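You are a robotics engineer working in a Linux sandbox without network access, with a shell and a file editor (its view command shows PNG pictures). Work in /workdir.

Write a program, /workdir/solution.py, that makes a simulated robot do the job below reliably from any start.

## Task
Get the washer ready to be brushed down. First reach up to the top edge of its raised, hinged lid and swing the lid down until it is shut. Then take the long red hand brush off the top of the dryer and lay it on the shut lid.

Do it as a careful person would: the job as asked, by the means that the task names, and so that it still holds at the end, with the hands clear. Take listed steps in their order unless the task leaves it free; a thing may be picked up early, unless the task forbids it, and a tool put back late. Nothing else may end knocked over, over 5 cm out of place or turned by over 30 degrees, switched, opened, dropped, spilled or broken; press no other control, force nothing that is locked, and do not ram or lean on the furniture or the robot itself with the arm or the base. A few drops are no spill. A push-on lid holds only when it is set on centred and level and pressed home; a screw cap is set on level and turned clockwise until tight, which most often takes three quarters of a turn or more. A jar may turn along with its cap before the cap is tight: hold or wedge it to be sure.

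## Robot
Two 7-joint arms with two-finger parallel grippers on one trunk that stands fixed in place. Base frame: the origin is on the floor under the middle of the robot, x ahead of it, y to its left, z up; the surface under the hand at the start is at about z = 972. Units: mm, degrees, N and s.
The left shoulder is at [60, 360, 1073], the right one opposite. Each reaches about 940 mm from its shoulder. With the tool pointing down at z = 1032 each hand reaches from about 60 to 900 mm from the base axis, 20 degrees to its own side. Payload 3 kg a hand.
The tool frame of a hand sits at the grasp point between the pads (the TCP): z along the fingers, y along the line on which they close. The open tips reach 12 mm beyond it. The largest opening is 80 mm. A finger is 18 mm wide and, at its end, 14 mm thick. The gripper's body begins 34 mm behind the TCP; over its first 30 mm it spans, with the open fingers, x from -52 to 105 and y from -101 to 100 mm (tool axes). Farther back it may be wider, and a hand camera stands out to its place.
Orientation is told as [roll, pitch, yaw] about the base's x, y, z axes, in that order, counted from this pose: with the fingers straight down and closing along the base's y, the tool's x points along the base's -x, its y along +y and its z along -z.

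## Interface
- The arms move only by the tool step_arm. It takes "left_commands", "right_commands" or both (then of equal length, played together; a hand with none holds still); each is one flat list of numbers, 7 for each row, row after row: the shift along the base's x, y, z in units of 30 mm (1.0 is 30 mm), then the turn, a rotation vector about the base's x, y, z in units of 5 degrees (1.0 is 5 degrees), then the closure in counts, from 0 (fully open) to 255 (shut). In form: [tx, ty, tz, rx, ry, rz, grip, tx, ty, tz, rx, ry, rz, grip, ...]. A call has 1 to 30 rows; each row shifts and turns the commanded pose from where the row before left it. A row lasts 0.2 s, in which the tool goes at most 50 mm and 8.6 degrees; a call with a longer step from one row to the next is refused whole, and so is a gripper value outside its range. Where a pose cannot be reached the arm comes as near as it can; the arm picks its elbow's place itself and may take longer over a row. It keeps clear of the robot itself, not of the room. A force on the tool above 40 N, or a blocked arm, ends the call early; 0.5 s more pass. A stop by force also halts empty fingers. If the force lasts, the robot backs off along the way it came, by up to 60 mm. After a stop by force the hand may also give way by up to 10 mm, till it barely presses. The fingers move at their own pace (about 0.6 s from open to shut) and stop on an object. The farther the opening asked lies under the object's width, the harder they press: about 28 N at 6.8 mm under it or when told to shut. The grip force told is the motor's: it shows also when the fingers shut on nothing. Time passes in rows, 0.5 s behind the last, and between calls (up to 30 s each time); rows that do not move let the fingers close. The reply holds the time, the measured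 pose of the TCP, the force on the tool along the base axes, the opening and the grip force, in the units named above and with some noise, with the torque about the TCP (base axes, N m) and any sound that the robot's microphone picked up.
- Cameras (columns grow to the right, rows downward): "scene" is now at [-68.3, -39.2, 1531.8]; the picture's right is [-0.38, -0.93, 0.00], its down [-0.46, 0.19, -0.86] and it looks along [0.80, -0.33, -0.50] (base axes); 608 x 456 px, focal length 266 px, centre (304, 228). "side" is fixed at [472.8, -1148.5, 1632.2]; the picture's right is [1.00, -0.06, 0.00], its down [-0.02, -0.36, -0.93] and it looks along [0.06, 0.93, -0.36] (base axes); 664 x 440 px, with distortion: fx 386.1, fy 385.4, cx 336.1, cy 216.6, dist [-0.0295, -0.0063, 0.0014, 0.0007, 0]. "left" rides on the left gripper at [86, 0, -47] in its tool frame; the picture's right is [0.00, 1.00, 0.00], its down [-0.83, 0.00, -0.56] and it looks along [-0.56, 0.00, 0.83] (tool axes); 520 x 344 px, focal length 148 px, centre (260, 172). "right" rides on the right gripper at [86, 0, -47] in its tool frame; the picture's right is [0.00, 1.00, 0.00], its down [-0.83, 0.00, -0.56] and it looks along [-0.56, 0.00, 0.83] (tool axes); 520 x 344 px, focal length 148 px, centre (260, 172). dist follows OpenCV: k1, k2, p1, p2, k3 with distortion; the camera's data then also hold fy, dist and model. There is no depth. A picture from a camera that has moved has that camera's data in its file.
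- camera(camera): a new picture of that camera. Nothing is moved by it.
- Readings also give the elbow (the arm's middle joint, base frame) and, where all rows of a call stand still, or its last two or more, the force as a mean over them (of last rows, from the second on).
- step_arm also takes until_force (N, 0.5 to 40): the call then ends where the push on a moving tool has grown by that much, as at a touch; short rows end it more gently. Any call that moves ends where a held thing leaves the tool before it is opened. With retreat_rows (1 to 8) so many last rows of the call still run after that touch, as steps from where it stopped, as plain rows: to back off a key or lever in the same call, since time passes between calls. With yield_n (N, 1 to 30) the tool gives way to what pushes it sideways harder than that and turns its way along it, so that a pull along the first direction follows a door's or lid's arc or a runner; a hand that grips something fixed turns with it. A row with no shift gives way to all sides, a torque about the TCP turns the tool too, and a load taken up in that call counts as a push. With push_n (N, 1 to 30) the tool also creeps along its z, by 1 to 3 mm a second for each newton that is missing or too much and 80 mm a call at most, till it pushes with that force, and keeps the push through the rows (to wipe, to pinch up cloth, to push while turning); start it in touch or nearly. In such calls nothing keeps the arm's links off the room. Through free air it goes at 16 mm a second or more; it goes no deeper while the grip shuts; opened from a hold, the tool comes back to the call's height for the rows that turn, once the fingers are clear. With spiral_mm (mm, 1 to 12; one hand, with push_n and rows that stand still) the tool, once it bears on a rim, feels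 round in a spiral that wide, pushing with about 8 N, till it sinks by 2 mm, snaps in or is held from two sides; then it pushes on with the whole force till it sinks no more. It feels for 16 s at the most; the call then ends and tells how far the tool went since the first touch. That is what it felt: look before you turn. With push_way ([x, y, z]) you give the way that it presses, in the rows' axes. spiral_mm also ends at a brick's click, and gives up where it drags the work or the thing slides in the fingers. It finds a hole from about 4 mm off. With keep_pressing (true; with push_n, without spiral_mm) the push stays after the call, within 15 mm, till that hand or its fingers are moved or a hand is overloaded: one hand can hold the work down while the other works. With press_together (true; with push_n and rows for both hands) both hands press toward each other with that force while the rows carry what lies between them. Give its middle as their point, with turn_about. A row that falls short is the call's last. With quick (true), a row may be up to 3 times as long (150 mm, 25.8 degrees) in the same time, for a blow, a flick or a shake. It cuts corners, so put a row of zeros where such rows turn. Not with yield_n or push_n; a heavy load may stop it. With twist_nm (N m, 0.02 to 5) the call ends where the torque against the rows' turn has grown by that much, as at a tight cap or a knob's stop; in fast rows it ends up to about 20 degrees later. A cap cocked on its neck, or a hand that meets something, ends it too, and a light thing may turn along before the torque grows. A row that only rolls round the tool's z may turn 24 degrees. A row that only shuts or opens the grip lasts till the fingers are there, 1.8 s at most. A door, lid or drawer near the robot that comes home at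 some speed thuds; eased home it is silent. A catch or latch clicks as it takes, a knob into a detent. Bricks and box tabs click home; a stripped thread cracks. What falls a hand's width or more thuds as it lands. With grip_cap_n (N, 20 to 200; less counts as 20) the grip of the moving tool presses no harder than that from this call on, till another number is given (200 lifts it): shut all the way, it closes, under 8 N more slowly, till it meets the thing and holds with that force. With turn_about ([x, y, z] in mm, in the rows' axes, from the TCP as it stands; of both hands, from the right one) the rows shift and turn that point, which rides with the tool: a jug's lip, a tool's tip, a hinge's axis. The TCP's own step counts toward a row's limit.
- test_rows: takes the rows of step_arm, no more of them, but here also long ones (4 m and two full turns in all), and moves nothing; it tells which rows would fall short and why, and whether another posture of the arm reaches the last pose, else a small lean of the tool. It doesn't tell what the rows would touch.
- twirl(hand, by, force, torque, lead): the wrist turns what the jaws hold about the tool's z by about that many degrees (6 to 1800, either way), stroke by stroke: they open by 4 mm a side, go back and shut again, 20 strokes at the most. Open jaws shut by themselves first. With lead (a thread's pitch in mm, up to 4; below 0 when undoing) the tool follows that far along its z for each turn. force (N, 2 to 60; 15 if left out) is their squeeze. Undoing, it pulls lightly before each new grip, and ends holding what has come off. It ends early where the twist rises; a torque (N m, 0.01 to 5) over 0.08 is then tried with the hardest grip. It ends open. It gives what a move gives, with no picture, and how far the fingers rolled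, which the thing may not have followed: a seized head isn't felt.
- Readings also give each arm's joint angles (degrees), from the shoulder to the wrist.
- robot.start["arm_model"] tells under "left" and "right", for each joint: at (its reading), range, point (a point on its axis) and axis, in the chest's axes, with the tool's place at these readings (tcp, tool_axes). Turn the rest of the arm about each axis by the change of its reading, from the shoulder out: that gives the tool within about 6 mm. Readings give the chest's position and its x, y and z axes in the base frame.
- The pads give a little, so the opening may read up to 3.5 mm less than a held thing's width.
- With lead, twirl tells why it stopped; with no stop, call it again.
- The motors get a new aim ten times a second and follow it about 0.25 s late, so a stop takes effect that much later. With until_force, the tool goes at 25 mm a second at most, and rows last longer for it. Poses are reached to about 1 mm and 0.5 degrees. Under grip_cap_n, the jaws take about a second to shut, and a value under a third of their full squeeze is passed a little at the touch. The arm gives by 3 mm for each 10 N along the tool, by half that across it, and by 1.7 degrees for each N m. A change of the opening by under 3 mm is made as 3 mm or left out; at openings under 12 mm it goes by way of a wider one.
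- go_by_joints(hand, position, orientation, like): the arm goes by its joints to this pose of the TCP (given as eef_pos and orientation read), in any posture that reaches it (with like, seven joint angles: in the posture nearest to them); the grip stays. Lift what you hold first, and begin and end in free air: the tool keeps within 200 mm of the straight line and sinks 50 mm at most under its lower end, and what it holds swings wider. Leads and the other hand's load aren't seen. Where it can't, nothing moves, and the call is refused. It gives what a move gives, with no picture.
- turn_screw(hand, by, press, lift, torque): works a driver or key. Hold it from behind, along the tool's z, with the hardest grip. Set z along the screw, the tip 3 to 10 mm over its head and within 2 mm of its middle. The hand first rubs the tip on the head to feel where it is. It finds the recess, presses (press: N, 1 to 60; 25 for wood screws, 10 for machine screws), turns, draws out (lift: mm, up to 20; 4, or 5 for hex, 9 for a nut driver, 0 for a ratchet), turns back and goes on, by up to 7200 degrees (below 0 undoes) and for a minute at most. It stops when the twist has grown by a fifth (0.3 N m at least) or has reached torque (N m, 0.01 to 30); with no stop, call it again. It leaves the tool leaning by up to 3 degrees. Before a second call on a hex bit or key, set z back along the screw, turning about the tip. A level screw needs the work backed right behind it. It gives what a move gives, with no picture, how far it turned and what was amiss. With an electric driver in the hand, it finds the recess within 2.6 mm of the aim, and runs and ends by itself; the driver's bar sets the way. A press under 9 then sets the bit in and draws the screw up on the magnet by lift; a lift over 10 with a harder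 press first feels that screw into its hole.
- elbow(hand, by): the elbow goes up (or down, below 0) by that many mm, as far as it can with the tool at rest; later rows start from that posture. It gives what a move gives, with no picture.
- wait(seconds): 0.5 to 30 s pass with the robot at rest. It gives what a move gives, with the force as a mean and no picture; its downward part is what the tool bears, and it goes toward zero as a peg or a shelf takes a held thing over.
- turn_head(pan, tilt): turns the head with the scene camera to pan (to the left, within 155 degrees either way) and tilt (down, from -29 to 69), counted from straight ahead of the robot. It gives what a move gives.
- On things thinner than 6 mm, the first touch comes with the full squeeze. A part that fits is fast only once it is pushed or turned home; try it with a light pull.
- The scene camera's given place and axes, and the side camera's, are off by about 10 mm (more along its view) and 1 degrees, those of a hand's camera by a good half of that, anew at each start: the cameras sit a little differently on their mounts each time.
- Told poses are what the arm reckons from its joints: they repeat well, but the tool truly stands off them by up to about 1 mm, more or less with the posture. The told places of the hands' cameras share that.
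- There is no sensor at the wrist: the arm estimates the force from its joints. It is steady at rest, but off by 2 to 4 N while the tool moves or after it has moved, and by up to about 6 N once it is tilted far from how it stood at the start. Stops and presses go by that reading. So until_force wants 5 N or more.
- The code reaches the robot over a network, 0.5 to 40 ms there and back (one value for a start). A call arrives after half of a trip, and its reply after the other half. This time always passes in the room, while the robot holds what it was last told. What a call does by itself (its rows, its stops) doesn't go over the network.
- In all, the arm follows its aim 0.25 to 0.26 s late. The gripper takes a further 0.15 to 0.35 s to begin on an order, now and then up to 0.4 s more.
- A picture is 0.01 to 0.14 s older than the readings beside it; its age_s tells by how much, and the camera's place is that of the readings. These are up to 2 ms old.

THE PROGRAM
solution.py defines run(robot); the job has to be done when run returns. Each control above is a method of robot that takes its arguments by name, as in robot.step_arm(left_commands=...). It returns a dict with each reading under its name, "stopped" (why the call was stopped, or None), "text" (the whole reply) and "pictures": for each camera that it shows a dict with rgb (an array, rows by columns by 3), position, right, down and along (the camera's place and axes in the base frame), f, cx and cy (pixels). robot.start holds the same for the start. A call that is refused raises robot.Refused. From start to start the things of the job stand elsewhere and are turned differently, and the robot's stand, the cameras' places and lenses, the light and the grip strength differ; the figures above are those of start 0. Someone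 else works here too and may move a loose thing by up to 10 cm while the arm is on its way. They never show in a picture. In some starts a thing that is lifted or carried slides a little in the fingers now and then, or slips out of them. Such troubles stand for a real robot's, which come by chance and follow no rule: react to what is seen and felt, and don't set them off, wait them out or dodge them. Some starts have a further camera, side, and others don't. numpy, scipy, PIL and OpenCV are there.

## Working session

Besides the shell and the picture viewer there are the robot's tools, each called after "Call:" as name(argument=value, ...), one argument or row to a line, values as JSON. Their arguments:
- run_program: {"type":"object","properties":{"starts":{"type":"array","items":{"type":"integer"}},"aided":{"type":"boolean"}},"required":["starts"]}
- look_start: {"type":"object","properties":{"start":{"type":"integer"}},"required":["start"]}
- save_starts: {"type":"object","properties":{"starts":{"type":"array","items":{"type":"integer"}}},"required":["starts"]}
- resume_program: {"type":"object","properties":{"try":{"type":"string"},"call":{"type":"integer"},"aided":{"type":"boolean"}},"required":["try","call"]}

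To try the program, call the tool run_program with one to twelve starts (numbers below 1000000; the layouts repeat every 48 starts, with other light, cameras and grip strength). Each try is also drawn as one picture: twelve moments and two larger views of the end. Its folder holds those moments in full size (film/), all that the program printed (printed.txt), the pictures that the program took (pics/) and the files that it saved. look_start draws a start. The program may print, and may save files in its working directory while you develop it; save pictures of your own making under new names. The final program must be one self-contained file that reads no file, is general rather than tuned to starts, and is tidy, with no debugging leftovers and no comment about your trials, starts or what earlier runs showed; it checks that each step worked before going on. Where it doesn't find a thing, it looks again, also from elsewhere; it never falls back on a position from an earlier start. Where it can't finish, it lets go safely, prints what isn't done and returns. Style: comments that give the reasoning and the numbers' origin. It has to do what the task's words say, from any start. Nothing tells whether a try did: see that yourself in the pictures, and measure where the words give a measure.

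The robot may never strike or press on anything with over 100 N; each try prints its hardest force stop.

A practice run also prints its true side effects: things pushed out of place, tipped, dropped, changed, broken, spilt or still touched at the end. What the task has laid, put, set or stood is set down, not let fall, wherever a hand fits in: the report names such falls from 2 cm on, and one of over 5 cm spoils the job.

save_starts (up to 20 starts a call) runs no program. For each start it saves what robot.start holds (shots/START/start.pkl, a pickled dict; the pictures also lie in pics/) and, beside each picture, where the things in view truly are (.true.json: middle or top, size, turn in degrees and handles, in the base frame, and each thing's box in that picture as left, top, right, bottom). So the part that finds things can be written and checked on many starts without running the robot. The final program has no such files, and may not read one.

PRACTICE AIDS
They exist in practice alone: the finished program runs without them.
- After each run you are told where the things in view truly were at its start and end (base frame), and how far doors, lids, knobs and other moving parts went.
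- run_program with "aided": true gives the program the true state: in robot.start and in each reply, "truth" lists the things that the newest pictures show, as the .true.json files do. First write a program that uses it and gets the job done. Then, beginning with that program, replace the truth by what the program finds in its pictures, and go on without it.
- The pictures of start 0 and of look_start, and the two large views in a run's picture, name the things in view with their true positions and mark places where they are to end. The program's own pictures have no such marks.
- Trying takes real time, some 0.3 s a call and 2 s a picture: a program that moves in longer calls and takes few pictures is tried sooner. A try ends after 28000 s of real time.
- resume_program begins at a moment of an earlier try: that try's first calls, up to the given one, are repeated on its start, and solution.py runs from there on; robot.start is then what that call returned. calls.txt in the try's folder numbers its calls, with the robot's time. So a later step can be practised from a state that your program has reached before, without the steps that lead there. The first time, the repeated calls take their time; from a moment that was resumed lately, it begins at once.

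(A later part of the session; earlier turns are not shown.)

View /workdir/dev/m1.png

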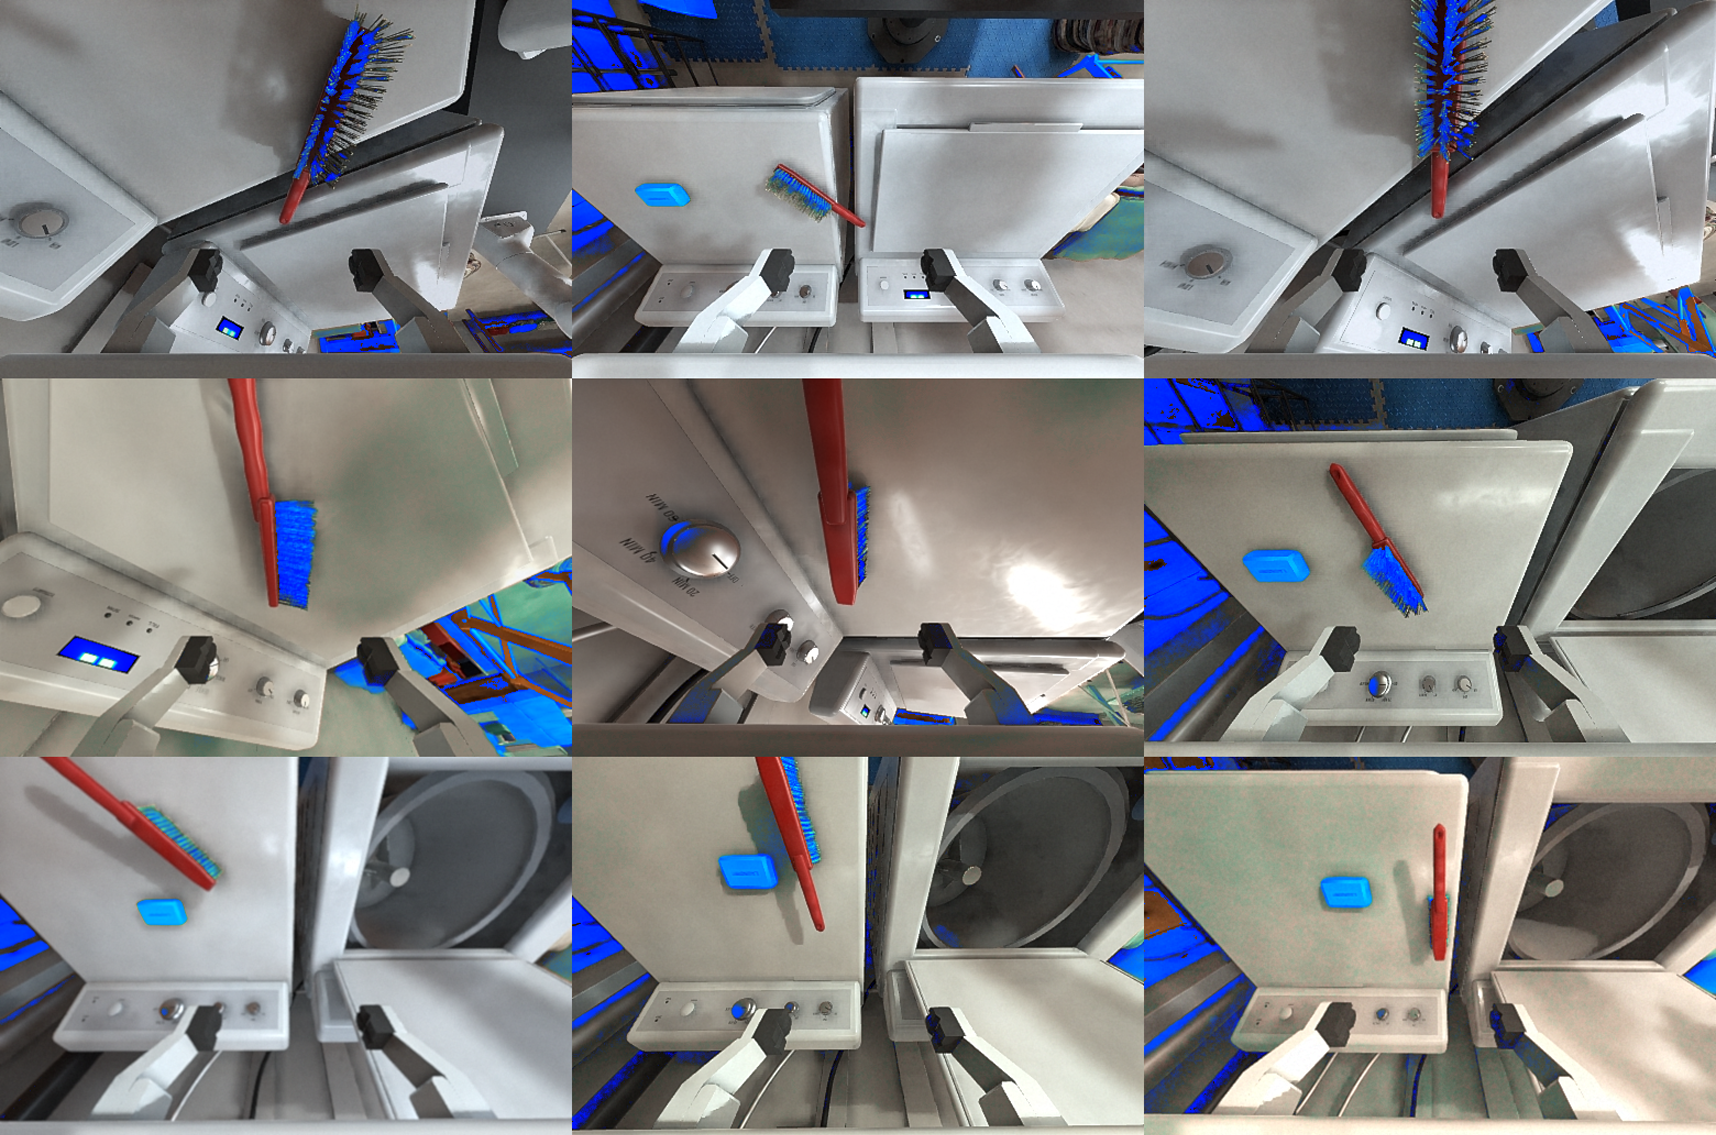

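```bash
cd /workdir; cat dev/build.sh; wc -l dev/p*.py; cat dev/p1_motion.py dev/p2_view.py
```

```text
#!/bin/bash
cd /workdir
cat dev/p1_motion.py dev/p2_view.py dev/p3_washer.py dev/p4_brush.py dev/p5_lid.py dev/p6_job.py > dev/final.py
cp dev/final.py solution.py
for f in "$@"; do cat dev/$f.py >> solution.py; done
python3 -m py_compile solution.py && wc -l solution.py; rm -rf __pycache__
  182 dev/p1_motion.py
  105 dev/p2_view.py
  107 dev/p3_washer.py
  107 dev/p4_brush.py
  166 dev/p5_lid.py
  228 dev/p6_job.py
  895 total
import itertools

import cv2
import numpy as np
from scipy.ndimage import map_coordinates
from scipy.optimize import least_squares, minimize
from scipy.spatial.transform import Rotation

X, Y, Z = np.eye(3)


class GiveUp(Exception):
    """A step cannot be finished; the message says what is not done."""


def turn(axis, degrees):
    return Rotation.from_rotvec(np.asarray(axis, float) * degrees, degrees=True).as_matrix()


def turn_between(first, second):
    """Rotation vector in degrees, base axes, that takes one attitude to the other."""
    return Rotation.from_matrix(second @ first.T).as_rotvec(degrees=True)


def unit(vector):
    return vector / np.linalg.norm(vector)


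# ------------------------------------------------------------------------------- the arms

DOWN = np.diag([-1.0, 1.0, -1.0])  # tool axes at orientation [0, 0, 0]
OPEN = 80.0                        # largest opening
TIP = 12.0                         # the finger tips reach this far beyond the TCP
JOINT_MARGIN = 6.0                 # degrees kept from the joints' limits when planning


class Arm:
    """One arm: its readings, its kinematics and straight moves through given poses."""

    def __init__(self, robot, name):
        self.robot, self.name = robot, name
        self.reply = robot.start
        self.opening = OPEN
        self.aim = (self.position, self.attitude)
        self.mounts = []  # what its camera's pictures have told of the camera's true place
        model = robot.start["arm_model"][name]
        chest, axes = np.array(robot.start["chest position"]), np.array(robot.start["chest axes"])
        self.zero = np.array(model["at"])
        self.limits = np.array(model["range"])
        self.points = chest + np.array(model["point"]) @ axes
        self.axes = np.array([unit(axis) for axis in np.array(model["axis"]) @ axes])
        self.tool = (chest + np.array(model["tcp"]) @ axes, (np.array(model["tool_axes"]) @ axes).T)
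        self.shoulder = self.points[0]

    @property
    def position(self):
        return np.array(self.reply[self.name + "_eef_pos"], float)

    @property
    def attitude(self):
        angles = self.reply[self.name + "_orientation"]
        return Rotation.from_euler("xyz", angles, degrees=True).as_matrix() @ DOWN

    @property
    def width(self):
        return self.reply[self.name + "_grip_width"]

    @property
    def joints(self):
        return np.array(self.reply[self.name + "_joint angles"], float)

    def forward(self, joints):
        """TCP, tool axes and Jacobian (per radian) at these joint angles."""
        turns = Rotation.from_rotvec(self.axes * (joints - self.zero)[:, None], degrees=True)
        total, shift, points, axes = np.eye(3), np.zeros(3), [], []
        for point, axis, step in zip(self.points, self.axes, turns.as_matrix()):
            points.append(total @ point + shift)
            axes.append(total @ axis)
            shift = shift + total @ (point - step @ point)
            total = total @ step
        tcp, axes = total @ self.tool[0] + shift, np.array(axes)
        return tcp, total @ self.tool[1], np.hstack([np.cross(axes, tcp - points), axes]).T

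    def solve(self, position, attitude, seed):
        """Joint angles near the seed that reach the pose with some room to spare, or None."""
        low, high = self.limits[:, 0] + JOINT_MARGIN, self.limits[:, 1] - JOINT_MARGIN
        low[3] = 42.0  # the elbow is straight at 27 degrees; 15 more leave some 6 mm of reach
        weight = np.array([1, 1, 1, 300, 300, 300.0])  # a radian counts as 300 mm
        joints = np.clip(seed, low, high)
        for _ in range(40):
            tcp, axes, jacobian = self.forward(joints)
            error = weight * np.r_[position - tcp, np.radians(turn_between(axes, attitude))]
            if np.linalg.norm(error) < 1:
                return joints
            jacobian = weight[:, None] * jacobian
            for _ in range(2):  # the second pass leaves out joints that push against a limit
                step = np.degrees(jacobian.T @ np.linalg.solve(jacobian @ jacobian.T + 200 * np.eye(6), error))
                jacobian[:, ((joints <= low) & (step < 0)) | ((joints >= high) & (step > 0))] = 0
            if np.abs(step).max() < 0.02:
                break
            joints = np.clip(joints + step * min(1, 20 / np.abs(step).max()), low, high)
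        return None

    def posture(self, position, attitude):
        """The plain elbow-up posture for a pose, or None where it is out of reach."""
        offset = position - 200 * attitude[:, 2] - self.shoulder  # about where the wrist is
        heading = np.degrees(np.arctan2(offset[1], offset[0]))
        seed = np.array([heading * self.axes[0][2], 0, 0, 90, 0, 70, 0])
        _, axes, jacobian = self.forward(seed)
        roll = Rotation.from_matrix(attitude @ axes.T).as_quat()
        twist = 2 * np.degrees(np.arctan2(roll[:3] @ jacobian[3:, 6], roll[3]))
        middle = self.limits[6].mean()
        seed[6] = middle + (twist - middle + 180) % 360 - 180
        joints = self.solve(position, attitude, seed)
        # Postures that the solver twists far out of the arm's upright plane are not wanted.
        return joints if joints is not None and abs(joints[2]) < 45 and abs(joints[4]) < 75 else None

    def swing_to(self, position, attitude):
        """Go by the joints through free air, so that the posture on arrival is known."""
        joints = self.posture(position, attitude)
        if joints is None:
            raise GiveUp(f"the {self.name} arm does not reach {np.round(position)}")
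        angles = Rotation.from_matrix(attitude @ DOWN).as_euler("xyz", degrees=True)
        self.reply = self.robot.go_by_joints(hand=self.name, position=position.tolist(),
                                             orientation=angles.tolist(), like=joints.tolist())
        self.aim = (position, attitude)
        if np.linalg.norm(self.position - position) > 15:
            raise GiveUp(f"the {self.name} arm was stopped on its way: {self.reply['stopped']}")

    def follows(self, poses, joints):
        """Whether the arm can go straight through the poses from these joint angles."""
        here, facing, _ = self.forward(joints)
        for position, attitude, *_ in poses:
            twist = turn_between(facing, attitude)
            count = 1 + int(max(np.linalg.norm(position - here) / 100, np.linalg.norm(twist) / 30))
            for share in np.arange(1, count + 1) / count:
                joints = self.solve(here + share * (position - here), turn(twist, share) @ facing, joints)
                if joints is None:
                    return False
            here, facing = position, attitude
        return True

    def within_reach(self, position, attitude):
        """The position, drawn level toward the shoulder as far as is needed to reach it."""
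        inward = unit((self.shoulder - position) * [1, 1, 0])
        for distance in range(0, 400, 15):
            if self.posture(position + distance * inward, attitude) is not None:
                return position + distance * inward
        raise GiveUp(f"the {self.name} arm does not get near {np.round(position)}")

    def move(self, *poses, speed=150.0, spin=30.0, rest=0, **options):
        """Go straight through (position, attitude[, opening]) poses at mm/s and degrees/s.

        Rows count from the commanded pose, which differs from the measured one under load,
        so they are reckoned from the last aim. Returns why the move was stopped, or None.
        """
        here, facing = self.aim
        rows = []
        for position, attitude, *opening in poses:
            shift, twist = position - here, turn_between(facing, attitude)
            seconds = max(np.linalg.norm(shift) / speed, np.linalg.norm(twist) / spin)
            count = max(1, int(np.ceil(seconds / 0.2)))  # a row lasts 0.2 s
            last = opening[0] if opening else self.opening
            for gap in np.linspace(self.opening, last, count + 1)[1:]:
                rows.append([*(shift / count / 30), *(twist / count / 5), round(255 * (1 - gap / OPEN))])
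            here, facing, self.opening = position, attitude, last
        rows += [[0] * 6 + [round(255 * (1 - self.opening / OPEN))]] * rest
        self.aim = (here, facing)
        for first in range(0, len(rows), 30):
            commands = [float(value) for row in rows[first:first + 30] for value in row]
            self.reply = self.robot.step_arm(**{self.name + "_commands": commands}, **options)
            if self.reply["stopped"]:
                self.aim = (self.position, self.attitude)
                return self.reply["stopped"]
        return None

    def shift(self, offset, **options):
        return self.move((self.aim[0] + offset, self.aim[1]), **options)

    def set_opening(self, opening):
        """Work the fingers with the tool at rest; the row lasts until they are there."""
        self.move((*self.aim, opening), rest=1)


# ---------------------------------------------------------------------------- the cameras

class View:
    """One picture with its camera. The mount corrects the camera's told place:
    a shift in mm and a turn in degrees, both in the camera's own axes."""

    def __init__(self, picture, mount=None):
        self.picture = picture
        self.rgb = np.ascontiguousarray(picture["rgb"][:, :, :3], np.uint8)
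        self.origin = np.array(picture["position"], float)
        self.axes = np.array([picture["right"], picture["down"], picture["along"]], float)
        self.mount = np.zeros(6) if mount is None else mount
        # Steps in the logarithm of the brightness hardly depend on the exposure.
        self.shade = np.log(cv2.GaussianBlur(self.rgb.mean(axis=2, dtype=np.float32), (0, 0), 0.7) + 12)
        self.clear = np.ones(self.shade.shape, np.uint8)  # 0 where the hand itself is in the way

    def project(self, points, mount=None):
        """Pixels (column, row) of base-frame points; far outside for those behind the camera."""
        mount = self.mount if mount is None else mount
        local = ((points - self.origin) @ self.axes.T - mount[:3]) @ turn(mount[3:], 1)
        x, y = np.moveaxis(local[..., :2] / np.maximum(local[..., 2:], 1), -1, 0)
        lens = self.picture
        if lens.get("dist") is not None:
            k1, k2, p1, p2, k3 = lens["dist"]
            r2 = np.minimum(x * x + y * y, 5)  # the polynomial folds back far outside the picture
            gain = 1 + r2 * (k1 + r2 * (k2 + r2 * k3))
            x, y = (x * gain + 2 * p1 * x * y + p2 * (r2 + 2 * x * x),
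                    y * gain + 2 * p2 * x * y + p1 * (r2 + 2 * y * y))
        pixels = np.stack([lens["cx"] + lens["f"] * x, lens["cy"] + lens.get("fy", lens["f"]) * y], -1)
        return np.where(local[..., 2:] > 1, np.clip(pixels - 0.5, -9999, 9999), -9999)

    def inside(self, pixels, margin=2):
        size = np.array(self.shade.shape[::-1])
        return np.all((pixels > margin) & (pixels < size - 1 - margin), axis=-1)


def sample(image, pixels):
    """The image's values at fractional pixels; outside it, those of its border."""
    return map_coordinates(image, [pixels[..., 1], pixels[..., 0]], order=1, mode="nearest")


def corners(*spans):
    return np.array(list(itertools.product(*spans)), float)


# The black pad on each open finger, in tool axes, from close pictures of the hand.
PAD = ((-9.0, 9.0), (41.0, 49.2), (-4.3, 11.5))


def find_mount(view, arm):
    """A hand camera sits some 5 mm off its told place. The shift that lays both open pads
    on their dark outlines in the picture corrects that. Returns (mount, contrast)."""
    points, normals = [], []
    for side in (1, -1):
        box = arm.position + (corners(*PAD) * [1, side, 1]) @ arm.attitude.T
        pixels = view.project(box, np.zeros(6))
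        ring = cv2.convexHull(pixels.astype(np.float32), returnPoints=False).ravel()
        for a, b in zip(ring, np.roll(ring, 1)):
            along = pixels[b] - pixels[a]
            outward = unit(along[::-1] * [1, -1])
            outward *= np.sign(outward @ (pixels[a] - pixels.mean(axis=0)))
            for share in np.linspace(0, 1, int(np.linalg.norm(along) / 2) + 2)[1:-1]:
                points.append(box[a] + share * (box[b] - box[a]))
                normals.append(outward)
    points, normals = np.array(points), np.array(normals)
    best = np.zeros(3)
    for step, count, probe in ((2.0, 10, 3.0), (0.4, 5, 1.5)):
        shifts = best + corners(*[step * np.arange(-count, count + 1)] * 3) * [1, 1, 1.6]
        pixels = view.project(points - (shifts @ view.axes)[:, None], np.zeros(6))
        steps = sample(view.shade, pixels + probe * normals) - sample(view.shade, pixels - probe * normals)
        contrast = np.clip(steps, -0.7, 0.7).mean(axis=1)
        best = shifts[np.argmax(contrast)]
    return np.r_[best, 0, 0, 0], contrast.max()


def mask_hand(view, arm):
    """Mark the open fingers and the gripper's body, which hide what is behind them."""
    finger = np.vstack([corners(*PAD), corners((-12, 12), (45, 85), [-34])])
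    for body in (finger, finger * [1, -1, 1], corners((-32, 22), (-101, 101), (-34, -45))):
        pixels = view.project(arm.position + body @ arm.attitude.T)
        cv2.fillConvexPoly(view.clear, cv2.convexHull(np.int32(pixels)), 0)


def hand_view(arm, picture=None, calibrate=False):
    """A view from the open hand. Calibrate only with nothing dark close to the pads."""
    if picture is None:
        picture = arm.robot.camera(camera=arm.name)["pictures"][arm.name]
    view = View(picture)
    if calibrate:
        mount, contrast = find_mount(view, arm)
        if contrast > 0.25:  # pads that are laid right give 0.35 or more
            arm.mounts.append(mount)
    if arm.mounts:
        view.mount = np.median(arm.mounts, axis=0)
    mask_hand(view, arm)
    return view


def head_views(robot):
    """Views from the head, turned across all that lies in front of the robot."""
    for pan in (0, -35, 35):
        robot.turn_head(pan=pan, tilt=35)
        yield View(robot.camera(camera="scene")["pictures"]["scene"])
```

```bash
cd /workdir; cat dev/p3_washer.py dev/p4_brush.py
```

```text
# ----------------------------------------------------------------------------- the washer

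# The machines' shapes were measured from pictures and by touch. Washer axes: the origin is the
# middle of the hinge, x points to the back, y along the hinge to the left, z up.
TOP = 972.0                            # height of the tops, as the task gives it
HINGE_RISE = 12.0                      # the hinge's axis lies this far above the tops
RIM_X, RIM_Y, RIM_Z = (-394.0, -13.3), (-242.0, 255.6), -38.8  # lower rim of the dark opening
# On the lid, r runs from the hinge to the free edge and n from its middle plane outward.
LID_LENGTH, LID_HALF_WIDTH, LID_FACE = 402.0, 278.0, 8.0
LIP_R, LIP_N = 416.0, -2.0             # lower edge of the lip, which is 220 mm wide
BUMPERS = ((382.1, -10.2, 243.5), (382.1, -10.2, -248.5))  # r, n, y of two black dots inside


class Washer:
    """The washer's place: the middle of its hinge and its turn about the vertical."""

    def __init__(self, hinge, yaw):
        self.hinge, self.yaw, self.axes = np.array(hinge, float), yaw, turn(Z, yaw)
        self.top = self.hinge[2] - HINGE_RISE
        self.lid_top = self.hinge[2] + LID_FACE

    def at(self, local):
        return self.hinge + np.asarray(local, float) @ self.axes.T

    def local(self, points):
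        return (points - self.hinge) @ self.axes

    def lid_margin(self, points):
        """How far inside the shut lid's outline the points lie; below 0 they are off it."""
        x, y, _ = np.moveaxis(self.local(points), -1, 0)
        return np.min([-x, LID_LENGTH + x, LID_HALF_WIDTH - np.abs(y)], axis=0)

    def surface(self, points):
        """Height of what lies under the points once the lid is shut."""
        return np.where(self.lid_margin(points) > 0, self.lid_top, self.top)

    def on_lid(self, angle, r, n, y):
        """Base-frame point of the lid when it stands open by the angle."""
        cos, sin = np.cos(np.radians(angle)), np.sin(np.radians(angle))
        return self.at(np.stack(np.broadcast_arrays(n * sin - r * cos, y, n * cos + r * sin), -1))


def search_opening(view):
    """Look all over the tops' plane for the opening, a dark rectangle in a bright frame.
    Returns (washer, score); the score is the brightness step at the second weakest side."""
    cell, probe = 5.0, 4  # mm a cell; the step is taken over 20 mm to either side of an edge
    xs, ys = np.arange(-100, 1400, cell), np.arange(-1100, 1100, cell)
    grid = corners(xs, ys, [TOP + HINGE_RISE + RIM_Z]).reshape(len(xs), len(ys), 3)
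    deep, wide = (int(round((span[1] - span[0]) / cell)) for span in (RIM_X, RIM_Y))
    best = (-np.inf, None, 0.0)
    for yaw in range(-24, 25, 3):
        pixels = view.project(grid @ turn(Z, yaw).T)
        flat = np.where(view.inside(pixels), sample(view.shade, pixels), np.nan)
        sides = []
        for axis, across, along in ((0, deep, wide), (1, wide, deep)):
            step = np.nan_to_num(np.roll(flat, -probe, axis) - np.roll(flat, probe, axis))
            size = (along, 3) if axis == 0 else (3, along)
            rise = cv2.blur(np.clip(step, -0.6, 0.6), size)
            sides += [np.roll(rise, -(across // 2), axis), -np.roll(rise, across // 2, axis)]
        sides = np.sort(sides, axis=0)
        total = sides.sum(axis=0) + sides[0] + sides[1]  # weak sides count twice
        peak = np.unravel_index(np.argmax(total), total.shape)
        if total[peak] > best[0]:
            hinge = turn(Z, yaw) @ (grid[peak] - [np.mean(RIM_X), np.mean(RIM_Y), RIM_Z])
            best = (total[peak], Washer(hinge, yaw), sides[1][peak])
    return best[1:]


def fit_opening(view, washer):
    """Lay the rim on its edges in a picture from above. The rim's known size gives the height.
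    Returns (washer, share of the rim's points that lie within a pixel of an edge)."""
    xs, ys = (np.linspace(*span, 27)[1:-1] for span in (RIM_X, RIM_Y))
    rim = np.vstack([corners(RIM_X, ys, [RIM_Z]), corners(xs, RIM_Y, [RIM_Z])])
    outward = np.vstack([corners((-1, 1), 0 * ys, [0]), corners(0 * xs, (-1, 1), [0])])
    state = np.r_[washer.hinge, washer.yaw, 0, 0, 0]  # the last three turn the camera

    def project(state, points=rim):
        return view.project(Washer(state[:3], state[3]).at(points), view.mount + np.r_[0, 0, 0, state[4:]])

    for reach in (9, 4, 2):  # pixels searched to either side of the rim
        pixels = project(state)
        normals = (project(state, rim + np.cross(outward, Z)) - pixels)[:, ::-1] * [1, -1]
        normals *= np.sum((project(state, rim + outward) - pixels) * normals, axis=1, keepdims=True)
        normals /= np.linalg.norm(normals, axis=1, keepdims=True) + 1e-9
        probes = pixels[:, None] + np.arange(-reach, reach, 0.1)[:, None] * normals[:, None]
        steps = sample(view.shade, probes + normals[:, None]) - sample(view.shade, probes - normals[:, None])
        edges = probes[np.arange(len(rim)), steps.argmax(axis=1)]
        seen = view.inside(edges) & (steps.max(axis=1) > 0.12)

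        def misfit(state):  # a third of a degree on the mount weighs as much as a pixel
            return np.r_[np.sum((project(state) - edges) * normals, axis=1)[seen], 3 * state[4:]]

        state = least_squares(misfit, state, loss="soft_l1", f_scale=0.4).x
    return Washer(state[:3], state[3]), np.sum(np.abs(misfit(state)[:-3]) < 1) / len(rim)


def find_lid_angle(view, washer):
    """The angle at which both bumpers fall on dark dots. Returns (angle, the weaker dot's depth)."""
    ring = cv2.circle(np.zeros((11, 11), np.uint8), (5, 5), 5, 1)
    dots = cv2.erode(view.shade, ring) - view.shade  # how much darker than all that is around it
    slack = np.arange(-7, 7.5, 0.5)                  # mm that the hinge may be off
    angle, along, across = corners(np.arange(75, 108, 0.2), slack, slack).T
    depths = [sample(dots, view.project(washer.on_lid(angle, r + along, n, y + across))) for r, n, y in BUMPERS]
    best = np.argmax(np.sum(depths, axis=0) + np.min(depths, axis=0))
    return angle[best], np.min(depths, axis=0)[best]


# ------------------------------------------------------------------------------ the brush

def loft(*sections):
    """Corners of a convex body from (x, half width, bottom, top) cross sections."""
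    angles = np.radians(np.arange(22.5, 360, 45))
    ring = np.stack([0 * angles, np.cos(angles), np.sin(angles)], -1) / np.cos(angles[0])
    return np.vstack([[x, 0, (low + high) / 2] + ring * [0, half, (high - low) / 2]
                      for x, half, low, high in sections])


# The red head and handle of the brush as it stands on its bristles, measured from pictures at
# close range; x runs from the middle of its length toward the head.
RED_PARTS = (loft((-17, 15, 43, 60), (-12, 17, 43, 60), (100, 17, 43, 60), (139, 12.5, 43, 60)),
             loft((-141, 7, 61, 69), (-106, 10.5, 54, 73), (8, 11, 48, 66)))
BRUSH_HALF_LENGTH = 142.0
BLOCK_X = (-12.0, 135.0)  # head and bristles make a block over this span, 36 wide and 62 high
# For each roll that the brush can rest in: the block's width and height.
RESTS = {0: (36.0, 62.0), 90: (62.0, 36.0), -90: (62.0, 36.0), 180: (36.0, 68.0)}


class Brush:
    """The brush at rest on one of the tops; the yaw is the way that its head points."""

    def __init__(self, washer, x, y, yaw, roll):
        self.yaw, self.roll, self.axes = yaw, roll, turn(Z, yaw)
        self.width, self.height = RESTS[roll]
        self.foot = np.array([x, y, 0.0])
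        self.foot[2] = washer.surface(self.at(np.linspace(*BLOCK_X, 5)[:, None] * X)).mean()

    def at(self, local):
        return self.foot + np.asarray(local, float) @ self.axes.T

    def red_parts(self):
        rolled = turn(X, self.roll)
        return [self.at((part - RESTS[0][1] / 2 * Z) @ rolled.T + self.height / 2 * Z) for part in RED_PARTS]

    def outline(self):
        return self.at(corners((-BRUSH_HALF_LENGTH, BRUSH_HALF_LENGTH), (-self.width / 2, self.width / 2), [0]))


def redness(view):
    """0 to 1 for each pixel. Wood and the orange rack are told from red by their green."""
    red, green, blue = np.moveaxis(view.rgb.astype(np.float32), -1, 0)
    strength = np.clip(((red - green) / (red + 10) - 0.2) / 0.35, 0, 1)
    return strength * (green - blue < 0.2 * red) * view.clear


def overlap(view, red, brush):
    """Shared over joint area of the red pixels near the brush and the brush's own picture."""
    parts = [view.project(part) for part in brush.red_parts()]
    left, top = np.maximum(np.vstack(parts).min(axis=0) - 20, 0).astype(int)
    right, bottom = np.maximum(np.vstack(parts).max(axis=0) + 20, 0).astype(int)
    seen, clear = red[top:bottom, left:right], view.clear[top:bottom, left:right]
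    if seen.size == 0:
        return 0.0
    drawn = np.zeros((3 * seen.shape[0], 3 * seen.shape[1]), np.float32)  # three times as fine
    for part in parts:
        ahead = part[part[:, 0] > -9999]
        if len(ahead) > 2:
            cv2.fillConvexPoly(drawn, cv2.convexHull(np.int32(3 * (ahead - [left, top]) + 1.5)), 1)
    drawn = cv2.resize(drawn, seen.shape[::-1], interpolation=cv2.INTER_AREA) * clear
    return np.minimum(drawn, seen).sum() / (np.maximum(drawn, seen).sum() + 10)


def fit_brush(view, red, washer, guess, rounds=120):
    """Shift and turn the guess until it covers the red best. Returns (brush, overlap)."""
    def moved(change):
        x, y, _ = guess.at([change[0], change[1], 0])
        return Brush(washer, x, y, guess.yaw + change[2], guess.roll)

    simplex = np.vstack([np.zeros(3), np.diag([12.0, 5.0, 3.0])])
    fit = minimize(lambda change: -overlap(view, red, moved(change)), np.zeros(3), method="Nelder-Mead",
                   options={"initial_simplex": simplex, "maxfev": rounds, "xatol": 0.2, "fatol": 0.002})
    return moved(fit.x), -fit.fun


def search_brush(view, washer):
    """Look for the brush on both tops, in each way that it can rest. Returns (brush, overlap)."""
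    red, cell = redness(view), 4.0
    # The dryer stands to the washer's right; with some overhang the two tops span this much.
    xs, ys = np.arange(-640, 130, cell), np.arange(-1200, LID_HALF_WIDTH + 60, cell)
    grid = washer.at(corners(xs, ys, [0]))
    fits = []
    for roll in RESTS:
        middle = Brush(washer, 0, 0, 0, roll).red_parts()[0].mean(axis=0) - washer.top * Z
        grid[:, 2] = washer.surface(grid) + middle[2]
        pixels = view.project(grid)
        flat = (view.inside(pixels, 0) & (sample(red, pixels) > 0.5)).reshape(len(xs), len(ys))
        _, labels = cv2.connectedComponents(np.uint8(flat))
        areas = np.bincount(labels.ravel())[1:] * cell ** 2
        for label in np.argsort(-areas)[:2]:
            if areas[label] < 1200:  # a sixth of the red that shows from above
                continue
            points = grid[labels.ravel() == label + 1, :2]
            centre = points.mean(axis=0)
            axis = np.linalg.svd(points - centre, full_matrices=False)[2][0]
            along = (points - centre) @ axis
            # Either end may be cut off or hidden, and either may be the head.
            for shift, sign in itertools.product(
                    (along.min() + BRUSH_HALF_LENGTH, along.max() - BRUSH_HALF_LENGTH), (1, -1)):
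                yaw = np.degrees(np.arctan2(sign * axis[1], sign * axis[0]))
                x, y = centre + shift * axis - (turn(Z, yaw) @ (middle[1] * Y))[:2]
                fits.append(fit_brush(view, red, washer, Brush(washer, x, y, yaw, roll), rounds=25))
    fits = [fit_brush(view, red, washer, guess) for guess, _ in sorted(fits, key=lambda fit: -fit[1])[:4]]
    return max(fits, key=lambda fit: fit[1], default=(None, 0.0))
```

```bash
cd /workdir; cat dev/p5_lid.py dev/p6_job.py
```

```text
# ----------------------------------------------------------------------- shutting the lid

OPENING_SCORE = 0.4  # the opening scores 0.45 to 0.6, other dark patches 0.3 at most


def locate_washer(robot, left, right):
    """Find the washer roughly from afar, then measure it with the left hand over its opening."""
    first = [View(robot.start["pictures"]["scene"]), hand_view(left, robot.start["pictures"]["left"], True)]
    for view in itertools.chain(first, head_views(robot)):
        rough, score = search_opening(view)
        if score < OPENING_SCORE:
            continue
        go_to_lookout(right, rough, DRYER_LOOKOUT)  # the lid could graze that hand where it starts
        for place in ((-250, 60, 290), (-290, -20, 330)):  # from here the whole rim is in view
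            left.swing_to(left.within_reach(rough.at(place), rough.axes @ DOWN), rough.axes @ DOWN)
            above = hand_view(left, calibrate=True)
            washer, score = search_opening(above)
            if score >= OPENING_SCORE:
                washer, share = fit_opening(above, washer)
                if share > 0.6:
                    return washer
    raise GiveUp("the washer's opening was not found")


def measure_lid(arm, washer):
    """The angle of the raised lid, from in front of its top edge; None if it is not up."""
    attitude = washer.axes @ turn(Y, -60) @ DOWN
    for place in ((-170, 40, 380), (-230, -20, 390)):
        arm.swing_to(washer.at(place), attitude)
        angle, depth = find_lid_angle(hand_view(arm, calibrate=True), washer)
        if depth > 0.15:  # the bumpers are about 0.4 darker than the lid around them
            return angle
    return None


class LidHold:
    """Poses of an open hand that has the lid's lip between its fingers, one above the other.

    The upper finger hooks over the lip and draws the lid off its rest. From some 85 degrees
    on the lid tips forward by its own weight and lies on the lower finger, which eases it
    down. The slope is the angle of the fingers below the level.
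    """

    DEPTH = 23.0  # mm of finger beyond the lip's edge: midway between the tip and the palm

    def __init__(self, washer, y, last_slope):
        self.washer, self.y, self.last_slope = washer, y, last_slope

    def pose(self, angle, slope, across, opening=OPEN):
        attitude = self.washer.axes @ turn(Y, slope - 90) @ turn(Z, -90) @ DOWN
        edge = self.washer.on_lid(angle, LIP_R, LIP_N, self.y)
        return edge + attitude @ [0, across, self.DEPTH - TIP], attitude, opening

    def hooked(self, angle, press):
        """The upper pad lies on the lip's edge, or that many mm into it."""
        return self.pose(angle, 30, -OPEN / 2 - press)

    def carried(self, angle, slope, opening=OPEN):
        """The lid lies on the lower finger: on its tip while the lid is the steeper of the two,
        else with the lip or, 14 mm behind that, its own edge. It is 6 mm thicker below the lip."""
        lean = np.radians(angle - slope)
        if lean > 0:
            below = (6 + self.DEPTH * np.sin(lean)) / np.cos(lean)
        else:
            below = max(0, 14 * np.sin(lean) + 6 * np.cos(lean))
        return self.pose(angle, slope, opening / 2 - below, opening)

    def approach(self, angle):
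        position, attitude, _ = self.hooked(angle, -18)
        return [(position - 150 * self.washer.axes[:, 0], attitude), (position, attitude)]

    def pull(self, angle):
        return [self.hooked(step, 3) for step in np.linspace(angle - 3, min(82, angle - 6), 3)]

    def tip_over(self):
        """The hand turns until its fingers lie along the lid."""
        return [self.carried(angle, slope) for angle, slope in ((78, 33), (72, 45), (66, 55), (60, 60))]

    def lower(self):
        """Down to where the lid is 1 degree over its catch and the finger clear of the ledge."""
        return [self.carried(angle, self.last_slope) for angle in (50, 40, 30, 20, 12, 6, 3.2)]


def plan_hold(arm, washer, angle):
    """A place on the lip and a last slope with which the arm can follow the whole swing.

    The lid ends close to the shoulder, so a place to the side is easier on the elbow. Below
    a slope of 55 degrees the gripper's body would come down on the washer's front.
    """
    places = sorted((85, -85), key=lambda y: abs(arm.shoulder[1] - 200 - washer.at([0, y, 0])[1]))
    for last_slope, y in itertools.product((57, 62, 68), places):
        hold = LidHold(washer, y, last_slope)
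        way = hold.approach(angle) + hold.pull(angle) + hold.tip_over() + hold.lower()
        joints = arm.posture(*way[0])
        if joints is not None and arm.follows(way, joints):
            return hold
    raise GiveUp("the arm cannot follow the lid's swing")


def swing_lid(arm, washer, angle):
    """Take the lid by its top edge and ease it down. Returns whether it came along."""
    hold = plan_hold(arm, washer, angle)
    front, above = hold.approach(angle)
    forward = washer.axes[:, 0]
    arm.swing_to(*front)
    # The lip's height is known to some 3 mm, so the touch is expected within 12 mm.
    if arm.move(above, speed=100) or not arm.move(hold.hooked(angle, 12), until_force=8):
        arm.move(above, front, speed=100)
        return False
    arm.move(*hold.pull(angle), speed=35, rest=2)
    arm.move(*hold.tip_over(), speed=60, spin=15)

    # With the fingers along the lid, a pinch tells whether it lies between them: it is 16 mm thick.
    arm.move(hold.carried(60, 60, 16), speed=25)
    arm.set_opening(0)
    held = 6 < arm.width < 25
    arm.set_opening(16)
    arm.move(hold.carried(60, 60), speed=25)
    if not held:
        arm.shift(-120 * forward + 40 * Z, speed=80)
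        return False

    way = hold.lower()
    if arm.move(*way[:-2], speed=110) or arm.move(*way[-2:], speed=40):
        raise GiveUp(f"the lid was blocked on its way down: {arm.reply['stopped']}")
    arm.shift(-35 * forward, speed=25)  # the finger slides out and the lid sinks on its catch
    arm.shift(-10 * forward + 100 * Z)
    return True


def press_lid(arm, washer):
    """The lid waits on its catch, 13 mm up at the front. Press it home with the shut finger
    tips, then feel its height. Returns whether it is shut."""
    attitude = washer.axes @ turn(Z, -90) @ DOWN
    y = np.clip(washer.local(arm.position)[1], -85, 85)
    shut = washer.on_lid(0, LID_LENGTH - 30, LID_FACE, y) + TIP * Z
    arm.swing_to(shut + 130 * Z, attitude)
    arm.move((shut + 30 * Z, attitude, 0), rest=2)
    is_shut = False
    for force in (20, 32, 36):  # a catch takes up to about 25 N
        # The arm gives 3 mm for 10 N, which is what the aim below the lid allows for.
        arm.move((shut - 0.3 * force * Z, attitude), speed=12, until_force=force)
        arm.move((shut + 24 * Z, attitude), speed=60)
        touched = arm.move((shut - 10 * Z, attitude), speed=12, until_force=6)
        is_shut = bool(touched) and abs(arm.position[2] - shut[2]) < 6.5
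        if is_shut or not touched:
            break
    arm.move((shut + 30 * Z, attitude), (shut + 160 * Z, attitude, OPEN), rest=2)
    return is_shut


def opening_shows(arm, washer):
    """Whether the dark opening is still to be seen from above, that is, the lid is still up."""
    arm.swing_to(washer.at([-330, 60, 330]), washer.axes @ DOWN)
    return search_opening(hand_view(arm))[1] >= OPENING_SCORE


def shut_lid(arm, washer):
    for _ in range(4):
        angle = measure_lid(arm, washer)
        is_down = not opening_shows(arm, washer) if angle is None else swing_lid(arm, washer, angle)
        if is_down and press_lid(arm, washer):
            return
    raise GiveUp("the lid did not shut")


# ----------------------------------------------------------------------- moving the brush

# Places in washer axes for a hand that looks down on the dryer, between the machines or on the lid.
DRYER_LOOKOUT, GAP_LOOKOUT, LID_LOOKOUT = (-330, -640, 290), (-400, -330, 290), (-300, 0, 290)
SEEN = 0.6      # overlap from which a fit counts: the brush gives about 0.9 from a hand's camera
HOVER = 165.0   # height of the TCP over the surface for the close look
# The bristles travel this far over the dryer: 15 mm over the soap, 25 mm over the lid, and
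# low enough for a slip to do no harm.
CARRY = 45.0
# Corners of the fingers, the gripper's body and its camera, in tool axes.
HAND = np.vstack([corners((-9, 9), (-54, 54), [TIP]), corners((-22, 22), (-101, 101), (-34, -100)),
                  corners((-52, 105), (-45, 45), (-45, -100))])


def go_to_lookout(arm, washer, place):
    attitude = washer.axes @ DOWN
    arm.swing_to(arm.within_reach(washer.at(place), attitude), attitude)


def park(arm, washer):
    """Out of the other arm's way and clear of everything: the right hand high over the dryer,
    the left one high up beside its shoulder."""
    if arm.name == "right":
        go_to_lookout(arm, washer, DRYER_LOOKOUT)
    else:
        arm.swing_to(arm.shoulder + [280, 190, 300], DOWN)


def locate_brush(arm, washer, right):
    """Look from where the hand is, then from the other lookouts and from the head."""
    def views():
        yield hand_view(arm, calibrate=not arm.mounts)
        if arm is not right:
            go_to_lookout(arm, washer, LID_LOOKOUT)
            yield hand_view(arm)
            park(arm, washer)
        for place in (GAP_LOOKOUT, LID_LOOKOUT, DRYER_LOOKOUT):
            go_to_lookout(right, washer, place)
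            yield hand_view(right, calibrate=True)
        yield from head_views(arm.robot)

    for view in views():
        brush, score = search_brush(view, washer)
        if score > SEEN:
            return brush
    raise GiveUp("the brush was not found on the machines")


def clears_consoles(washer, position, attitude):
    """The consoles rise from 42 mm (washer) and 87 mm (dryer) behind the hinge and lean back
    by 0.48 mm a mm. Their dials stand out by 16 mm; 12 mm more are kept as a margin."""
    x, y, z = washer.local(position + HAND @ attitude.T).T
    return np.all(x < np.where(y > -365, 42, 87) + 0.48 * (z + HINGE_RISE) - 28)


def plan_grasp(arm, washer, brush, tries):
    """A pose across the block of head and bristles, near the brush's balance point.

    The hand stands upright if it can. Where the brush is far off or close to a console, the
    hand leans back toward the shoulder: up to 12 degrees along the brush, from where its body
    would meet the handle, and further across it. Each new try takes another spot.
    """
    spots = np.roll([35, 55, 15, 80], -tries)
    # Of the two ways round, the one nearer to 75 degrees leaves the wrist the most room.
    yaws = sorted((brush.yaw, brush.yaw + 180), key=lambda yaw: abs((yaw - 75 + 180) % 360 - 180))
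    choices = itertools.product(range(2), range(4), (0, 6, 12), (0, 4, 8, 14, 22, 30))
    for flip, spot, pitch, roll in sorted(choices, key=lambda choice: np.dot(choice, [5, 4, 0.5, 1])):
        position = brush.at([spots[spot], 0, brush.height - 11])
        outward = np.sign((position - arm.shoulder) @ turn(Z, yaws[flip]))
        level = turn(Z, yaws[flip]) @ turn(Y, -outward[0] * pitch) @ DOWN
        attitude = turn(turn(Z, yaws[flip]) @ X, outward[1] * roll) @ level
        if clears_consoles(washer, position, attitude) and arm.posture(position + CARRY * Z, attitude) is not None:
            return position, attitude, level
    return None


def plan_carry(arm, washer, brush, grasp):
    """Poses that take the held brush to above the lid's middle, or as near to it as the arm
    gets. The last one is where the brush touches down."""
    position, attitude, level = grasp
    lifted = position + (washer.top + CARRY - brush.foot[2]) * Z
    # The brush first comes forward to where its handle, 180 mm long, swings clear of the consoles.
    clear = lifted - max(0, washer.local(lifted)[0] + 170) * washer.axes[:, 0]
    clear = arm.within_reach(clear, level)
    middle = washer.at([-LID_LENGTH / 2, 0, LID_FACE])
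    inward = unit((arm.shoulder - middle) * [1, 1, 0])
    options = []
    for swing, distance in itertools.product(range(-90, 91, 15), range(0, 400, 15)):
        laid = Brush(washer, *(middle + distance * inward)[:2], brush.yaw + swing, brush.roll)
        if washer.lid_margin(laid.at([[x, 0, 0] for x in BLOCK_X])).min() > 30:
            overhang = max(0, 30 - washer.lid_margin(laid.outline()).min())
            # Lengthwise to the gap between the machines, a brush that slipped could fall into it.
            lengthwise = abs(laid.axes[:, 0] @ washer.axes[:, 1]) < 0.5 and washer.lid_margin(position) < 0
            options.append((distance + 0.3 * abs(swing) + 2 * overhang + 100 * lengthwise, swing, laid))
    joints = arm.posture(lifted, attitude)
    for _, swing, laid in sorted(options, key=lambda option: option[0]):
        turned = turn(Z, swing) @ level
        down = laid.at((position - brush.foot) @ brush.axes)
        over = np.r_[down[:2], lifted[2]]
        way = [(lifted, attitude), (clear, level), (clear, turned), (over, turned), (down, turned)]
        if arm.posture(over, turned) is not None and arm.follows(way, joints):
            return way
    raise GiveUp("no way was found to carry the brush to the lid")


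def has_moved(before, after, tolerance):
    """Whether the head has shifted across the fingers by over the tolerance, or the brush
    has shifted along them by twice that, turned or rolled over."""
    along, across, _ = np.abs((after.at(35 * X) - before.at(35 * X)) @ before.axes)
    turned = abs((after.yaw - before.yaw + 180) % 360 - 180)
    return across > tolerance or along > 2 * tolerance or turned > tolerance or after.roll != before.roll


def rise(arm, washer):
    """Take the open hand straight up out of the brush's way, then on to the hover height."""
    position, attitude = arm.aim
    above = arm.within_reach(np.r_[position[:2], washer.lid_top + HOVER], attitude)
    arm.move((position + min(35, max(0, above[2] - position[2])) * Z, attitude), (above, attitude), speed=120)


def pick_up(arm, washer, brush, tries):
    """Get the fingers round the brush and shut them. Someone may move it meanwhile, so it is
    looked at from just above and again between the fingers. Returns the way to the lid, or
    None with the hand open and raised."""
    def hover(grasp):
        return arm.within_reach(np.r_[grasp[0][:2], brush.foot[2] + HOVER], grasp[1]), grasp[1]

    grasp = plan_grasp(arm, washer, brush, tries)
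    if grasp is None:
        raise GiveUp("the brush lies out of reach")
    arm.swing_to(*hover(grasp))
    seen, score = search_brush(hand_view(arm), washer)
    if score < SEEN or has_moved(brush, seen, 20):
        return None
    closer = plan_grasp(arm, washer, seen, tries)
    if closer is None or np.linalg.norm(turn_between(grasp[1], closer[1])) > 45:
        return None
    brush, (position, attitude, _) = seen, closer
    way = plan_carry(arm, washer, brush, closer)

    # At 45 mm up the tips are just over the brush; from there on, any touch ends the descent.
    if not arm.move((position + CARRY * Z, attitude), speed=100):
        view = hand_view(arm)
        seen, score = fit_brush(view, redness(view), washer, brush)
        if score > SEEN and not has_moved(brush, seen, 8) and not arm.move((position, attitude), until_force=10):
            arm.set_opening(0)
            if abs(arm.width - brush.width) < 8:
                return way
            arm.set_opening(OPEN)
    rise(arm, washer)
    return None


def set_down(arm, height):
    """Lower the hand until what it holds stands on something, at about this height of the TCP.
    A touch that comes early is the end of a brush that hangs askew: a firmer push levels it."""
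    position, attitude = arm.aim
    for force in (8, 14):
        touched = arm.move((np.r_[position[:2], height - 12], attitude), until_force=force)
        if not touched or arm.position[2] < height + 4:
            break
    return bool(touched)


def carry(arm, washer, way):
    """Take the held brush along the way and set it down. Returns whether it stayed in the hand."""
    def holds():
        return arm.width > 10  # the handle is 20 mm thick, and empty fingers shut fully

    stopped = arm.move(way[0], speed=80) or not holds() or arm.move(*way[1:-1], speed=120, spin=35)
    laid = holds() and set_down(arm, way[-1][0][2] - 20 * bool(stopped)) and holds() and not stopped
    arm.set_opening(OPEN)
    rise(arm, washer)
    return laid


def lay_brush(left, right, washer):
    """Pick, carry, set down and look, until the brush is seen to lie well on the lid. The left
    hand takes over where the lid's middle is too far off for the right one."""
    middle = washer.at([-LID_LENGTH / 2, 0, LID_FACE])
    arm, laid, tries = right, False, 0
    for _ in range(16):
        brush = locate_brush(arm, washer, right)
        on_lid = washer.lid_margin(brush.outline()).min() > 20
        if laid and on_lid and (arm is left or np.linalg.norm(brush.foot - middle) < 120):
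            return
        nearer = left if washer.local(brush.foot)[1] > -LID_HALF_WIDTH and brush.foot[1] > 0 else right
        if nearer is not arm:
            park(arm, washer)
            arm = nearer
        way = pick_up(arm, washer, brush, tries // 2)
        tries = tries + 1 if way is None else 0
        if way is not None:
            laid = carry(arm, washer, way)
    raise GiveUp("the brush did not come to lie on the lid")


def clear_hands(arms, washer):
    """Let go of whatever is held, once it is supported, and take both hands away."""
    for arm in arms:
        try:
            if arm.opening < OPEN:
                if arm.width > 10:
                    set_down(arm, washer.top + 25)
                arm.set_opening(OPEN)
            if arm.position[2] < washer.top + HOVER - 10:
                rise(arm, washer)
            park(arm, washer)
        except (GiveUp, arm.robot.Refused) as trouble:
            print(f"The {arm.name} hand could not be taken away: {trouble}")


def run(robot):
    left, right = Arm(robot, "left"), Arm(robot, "right")
    washer, undone = None, "the lid is not shut and the brush is not on it"
    try:
        washer = locate_washer(robot, left, right)
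        shut_lid(left, washer)
        undone = "the lid is shut, but the brush is not laid on it"
        park(left, washer)
        lay_brush(left, right, washer)
        print("Done: the lid is shut and the brush lies on it.")
    except (GiveUp, robot.Refused) as trouble:
        print(f"Not done: {undone} ({trouble}).")
    if washer is not None:
        clear_hands((left, right), washer)
```

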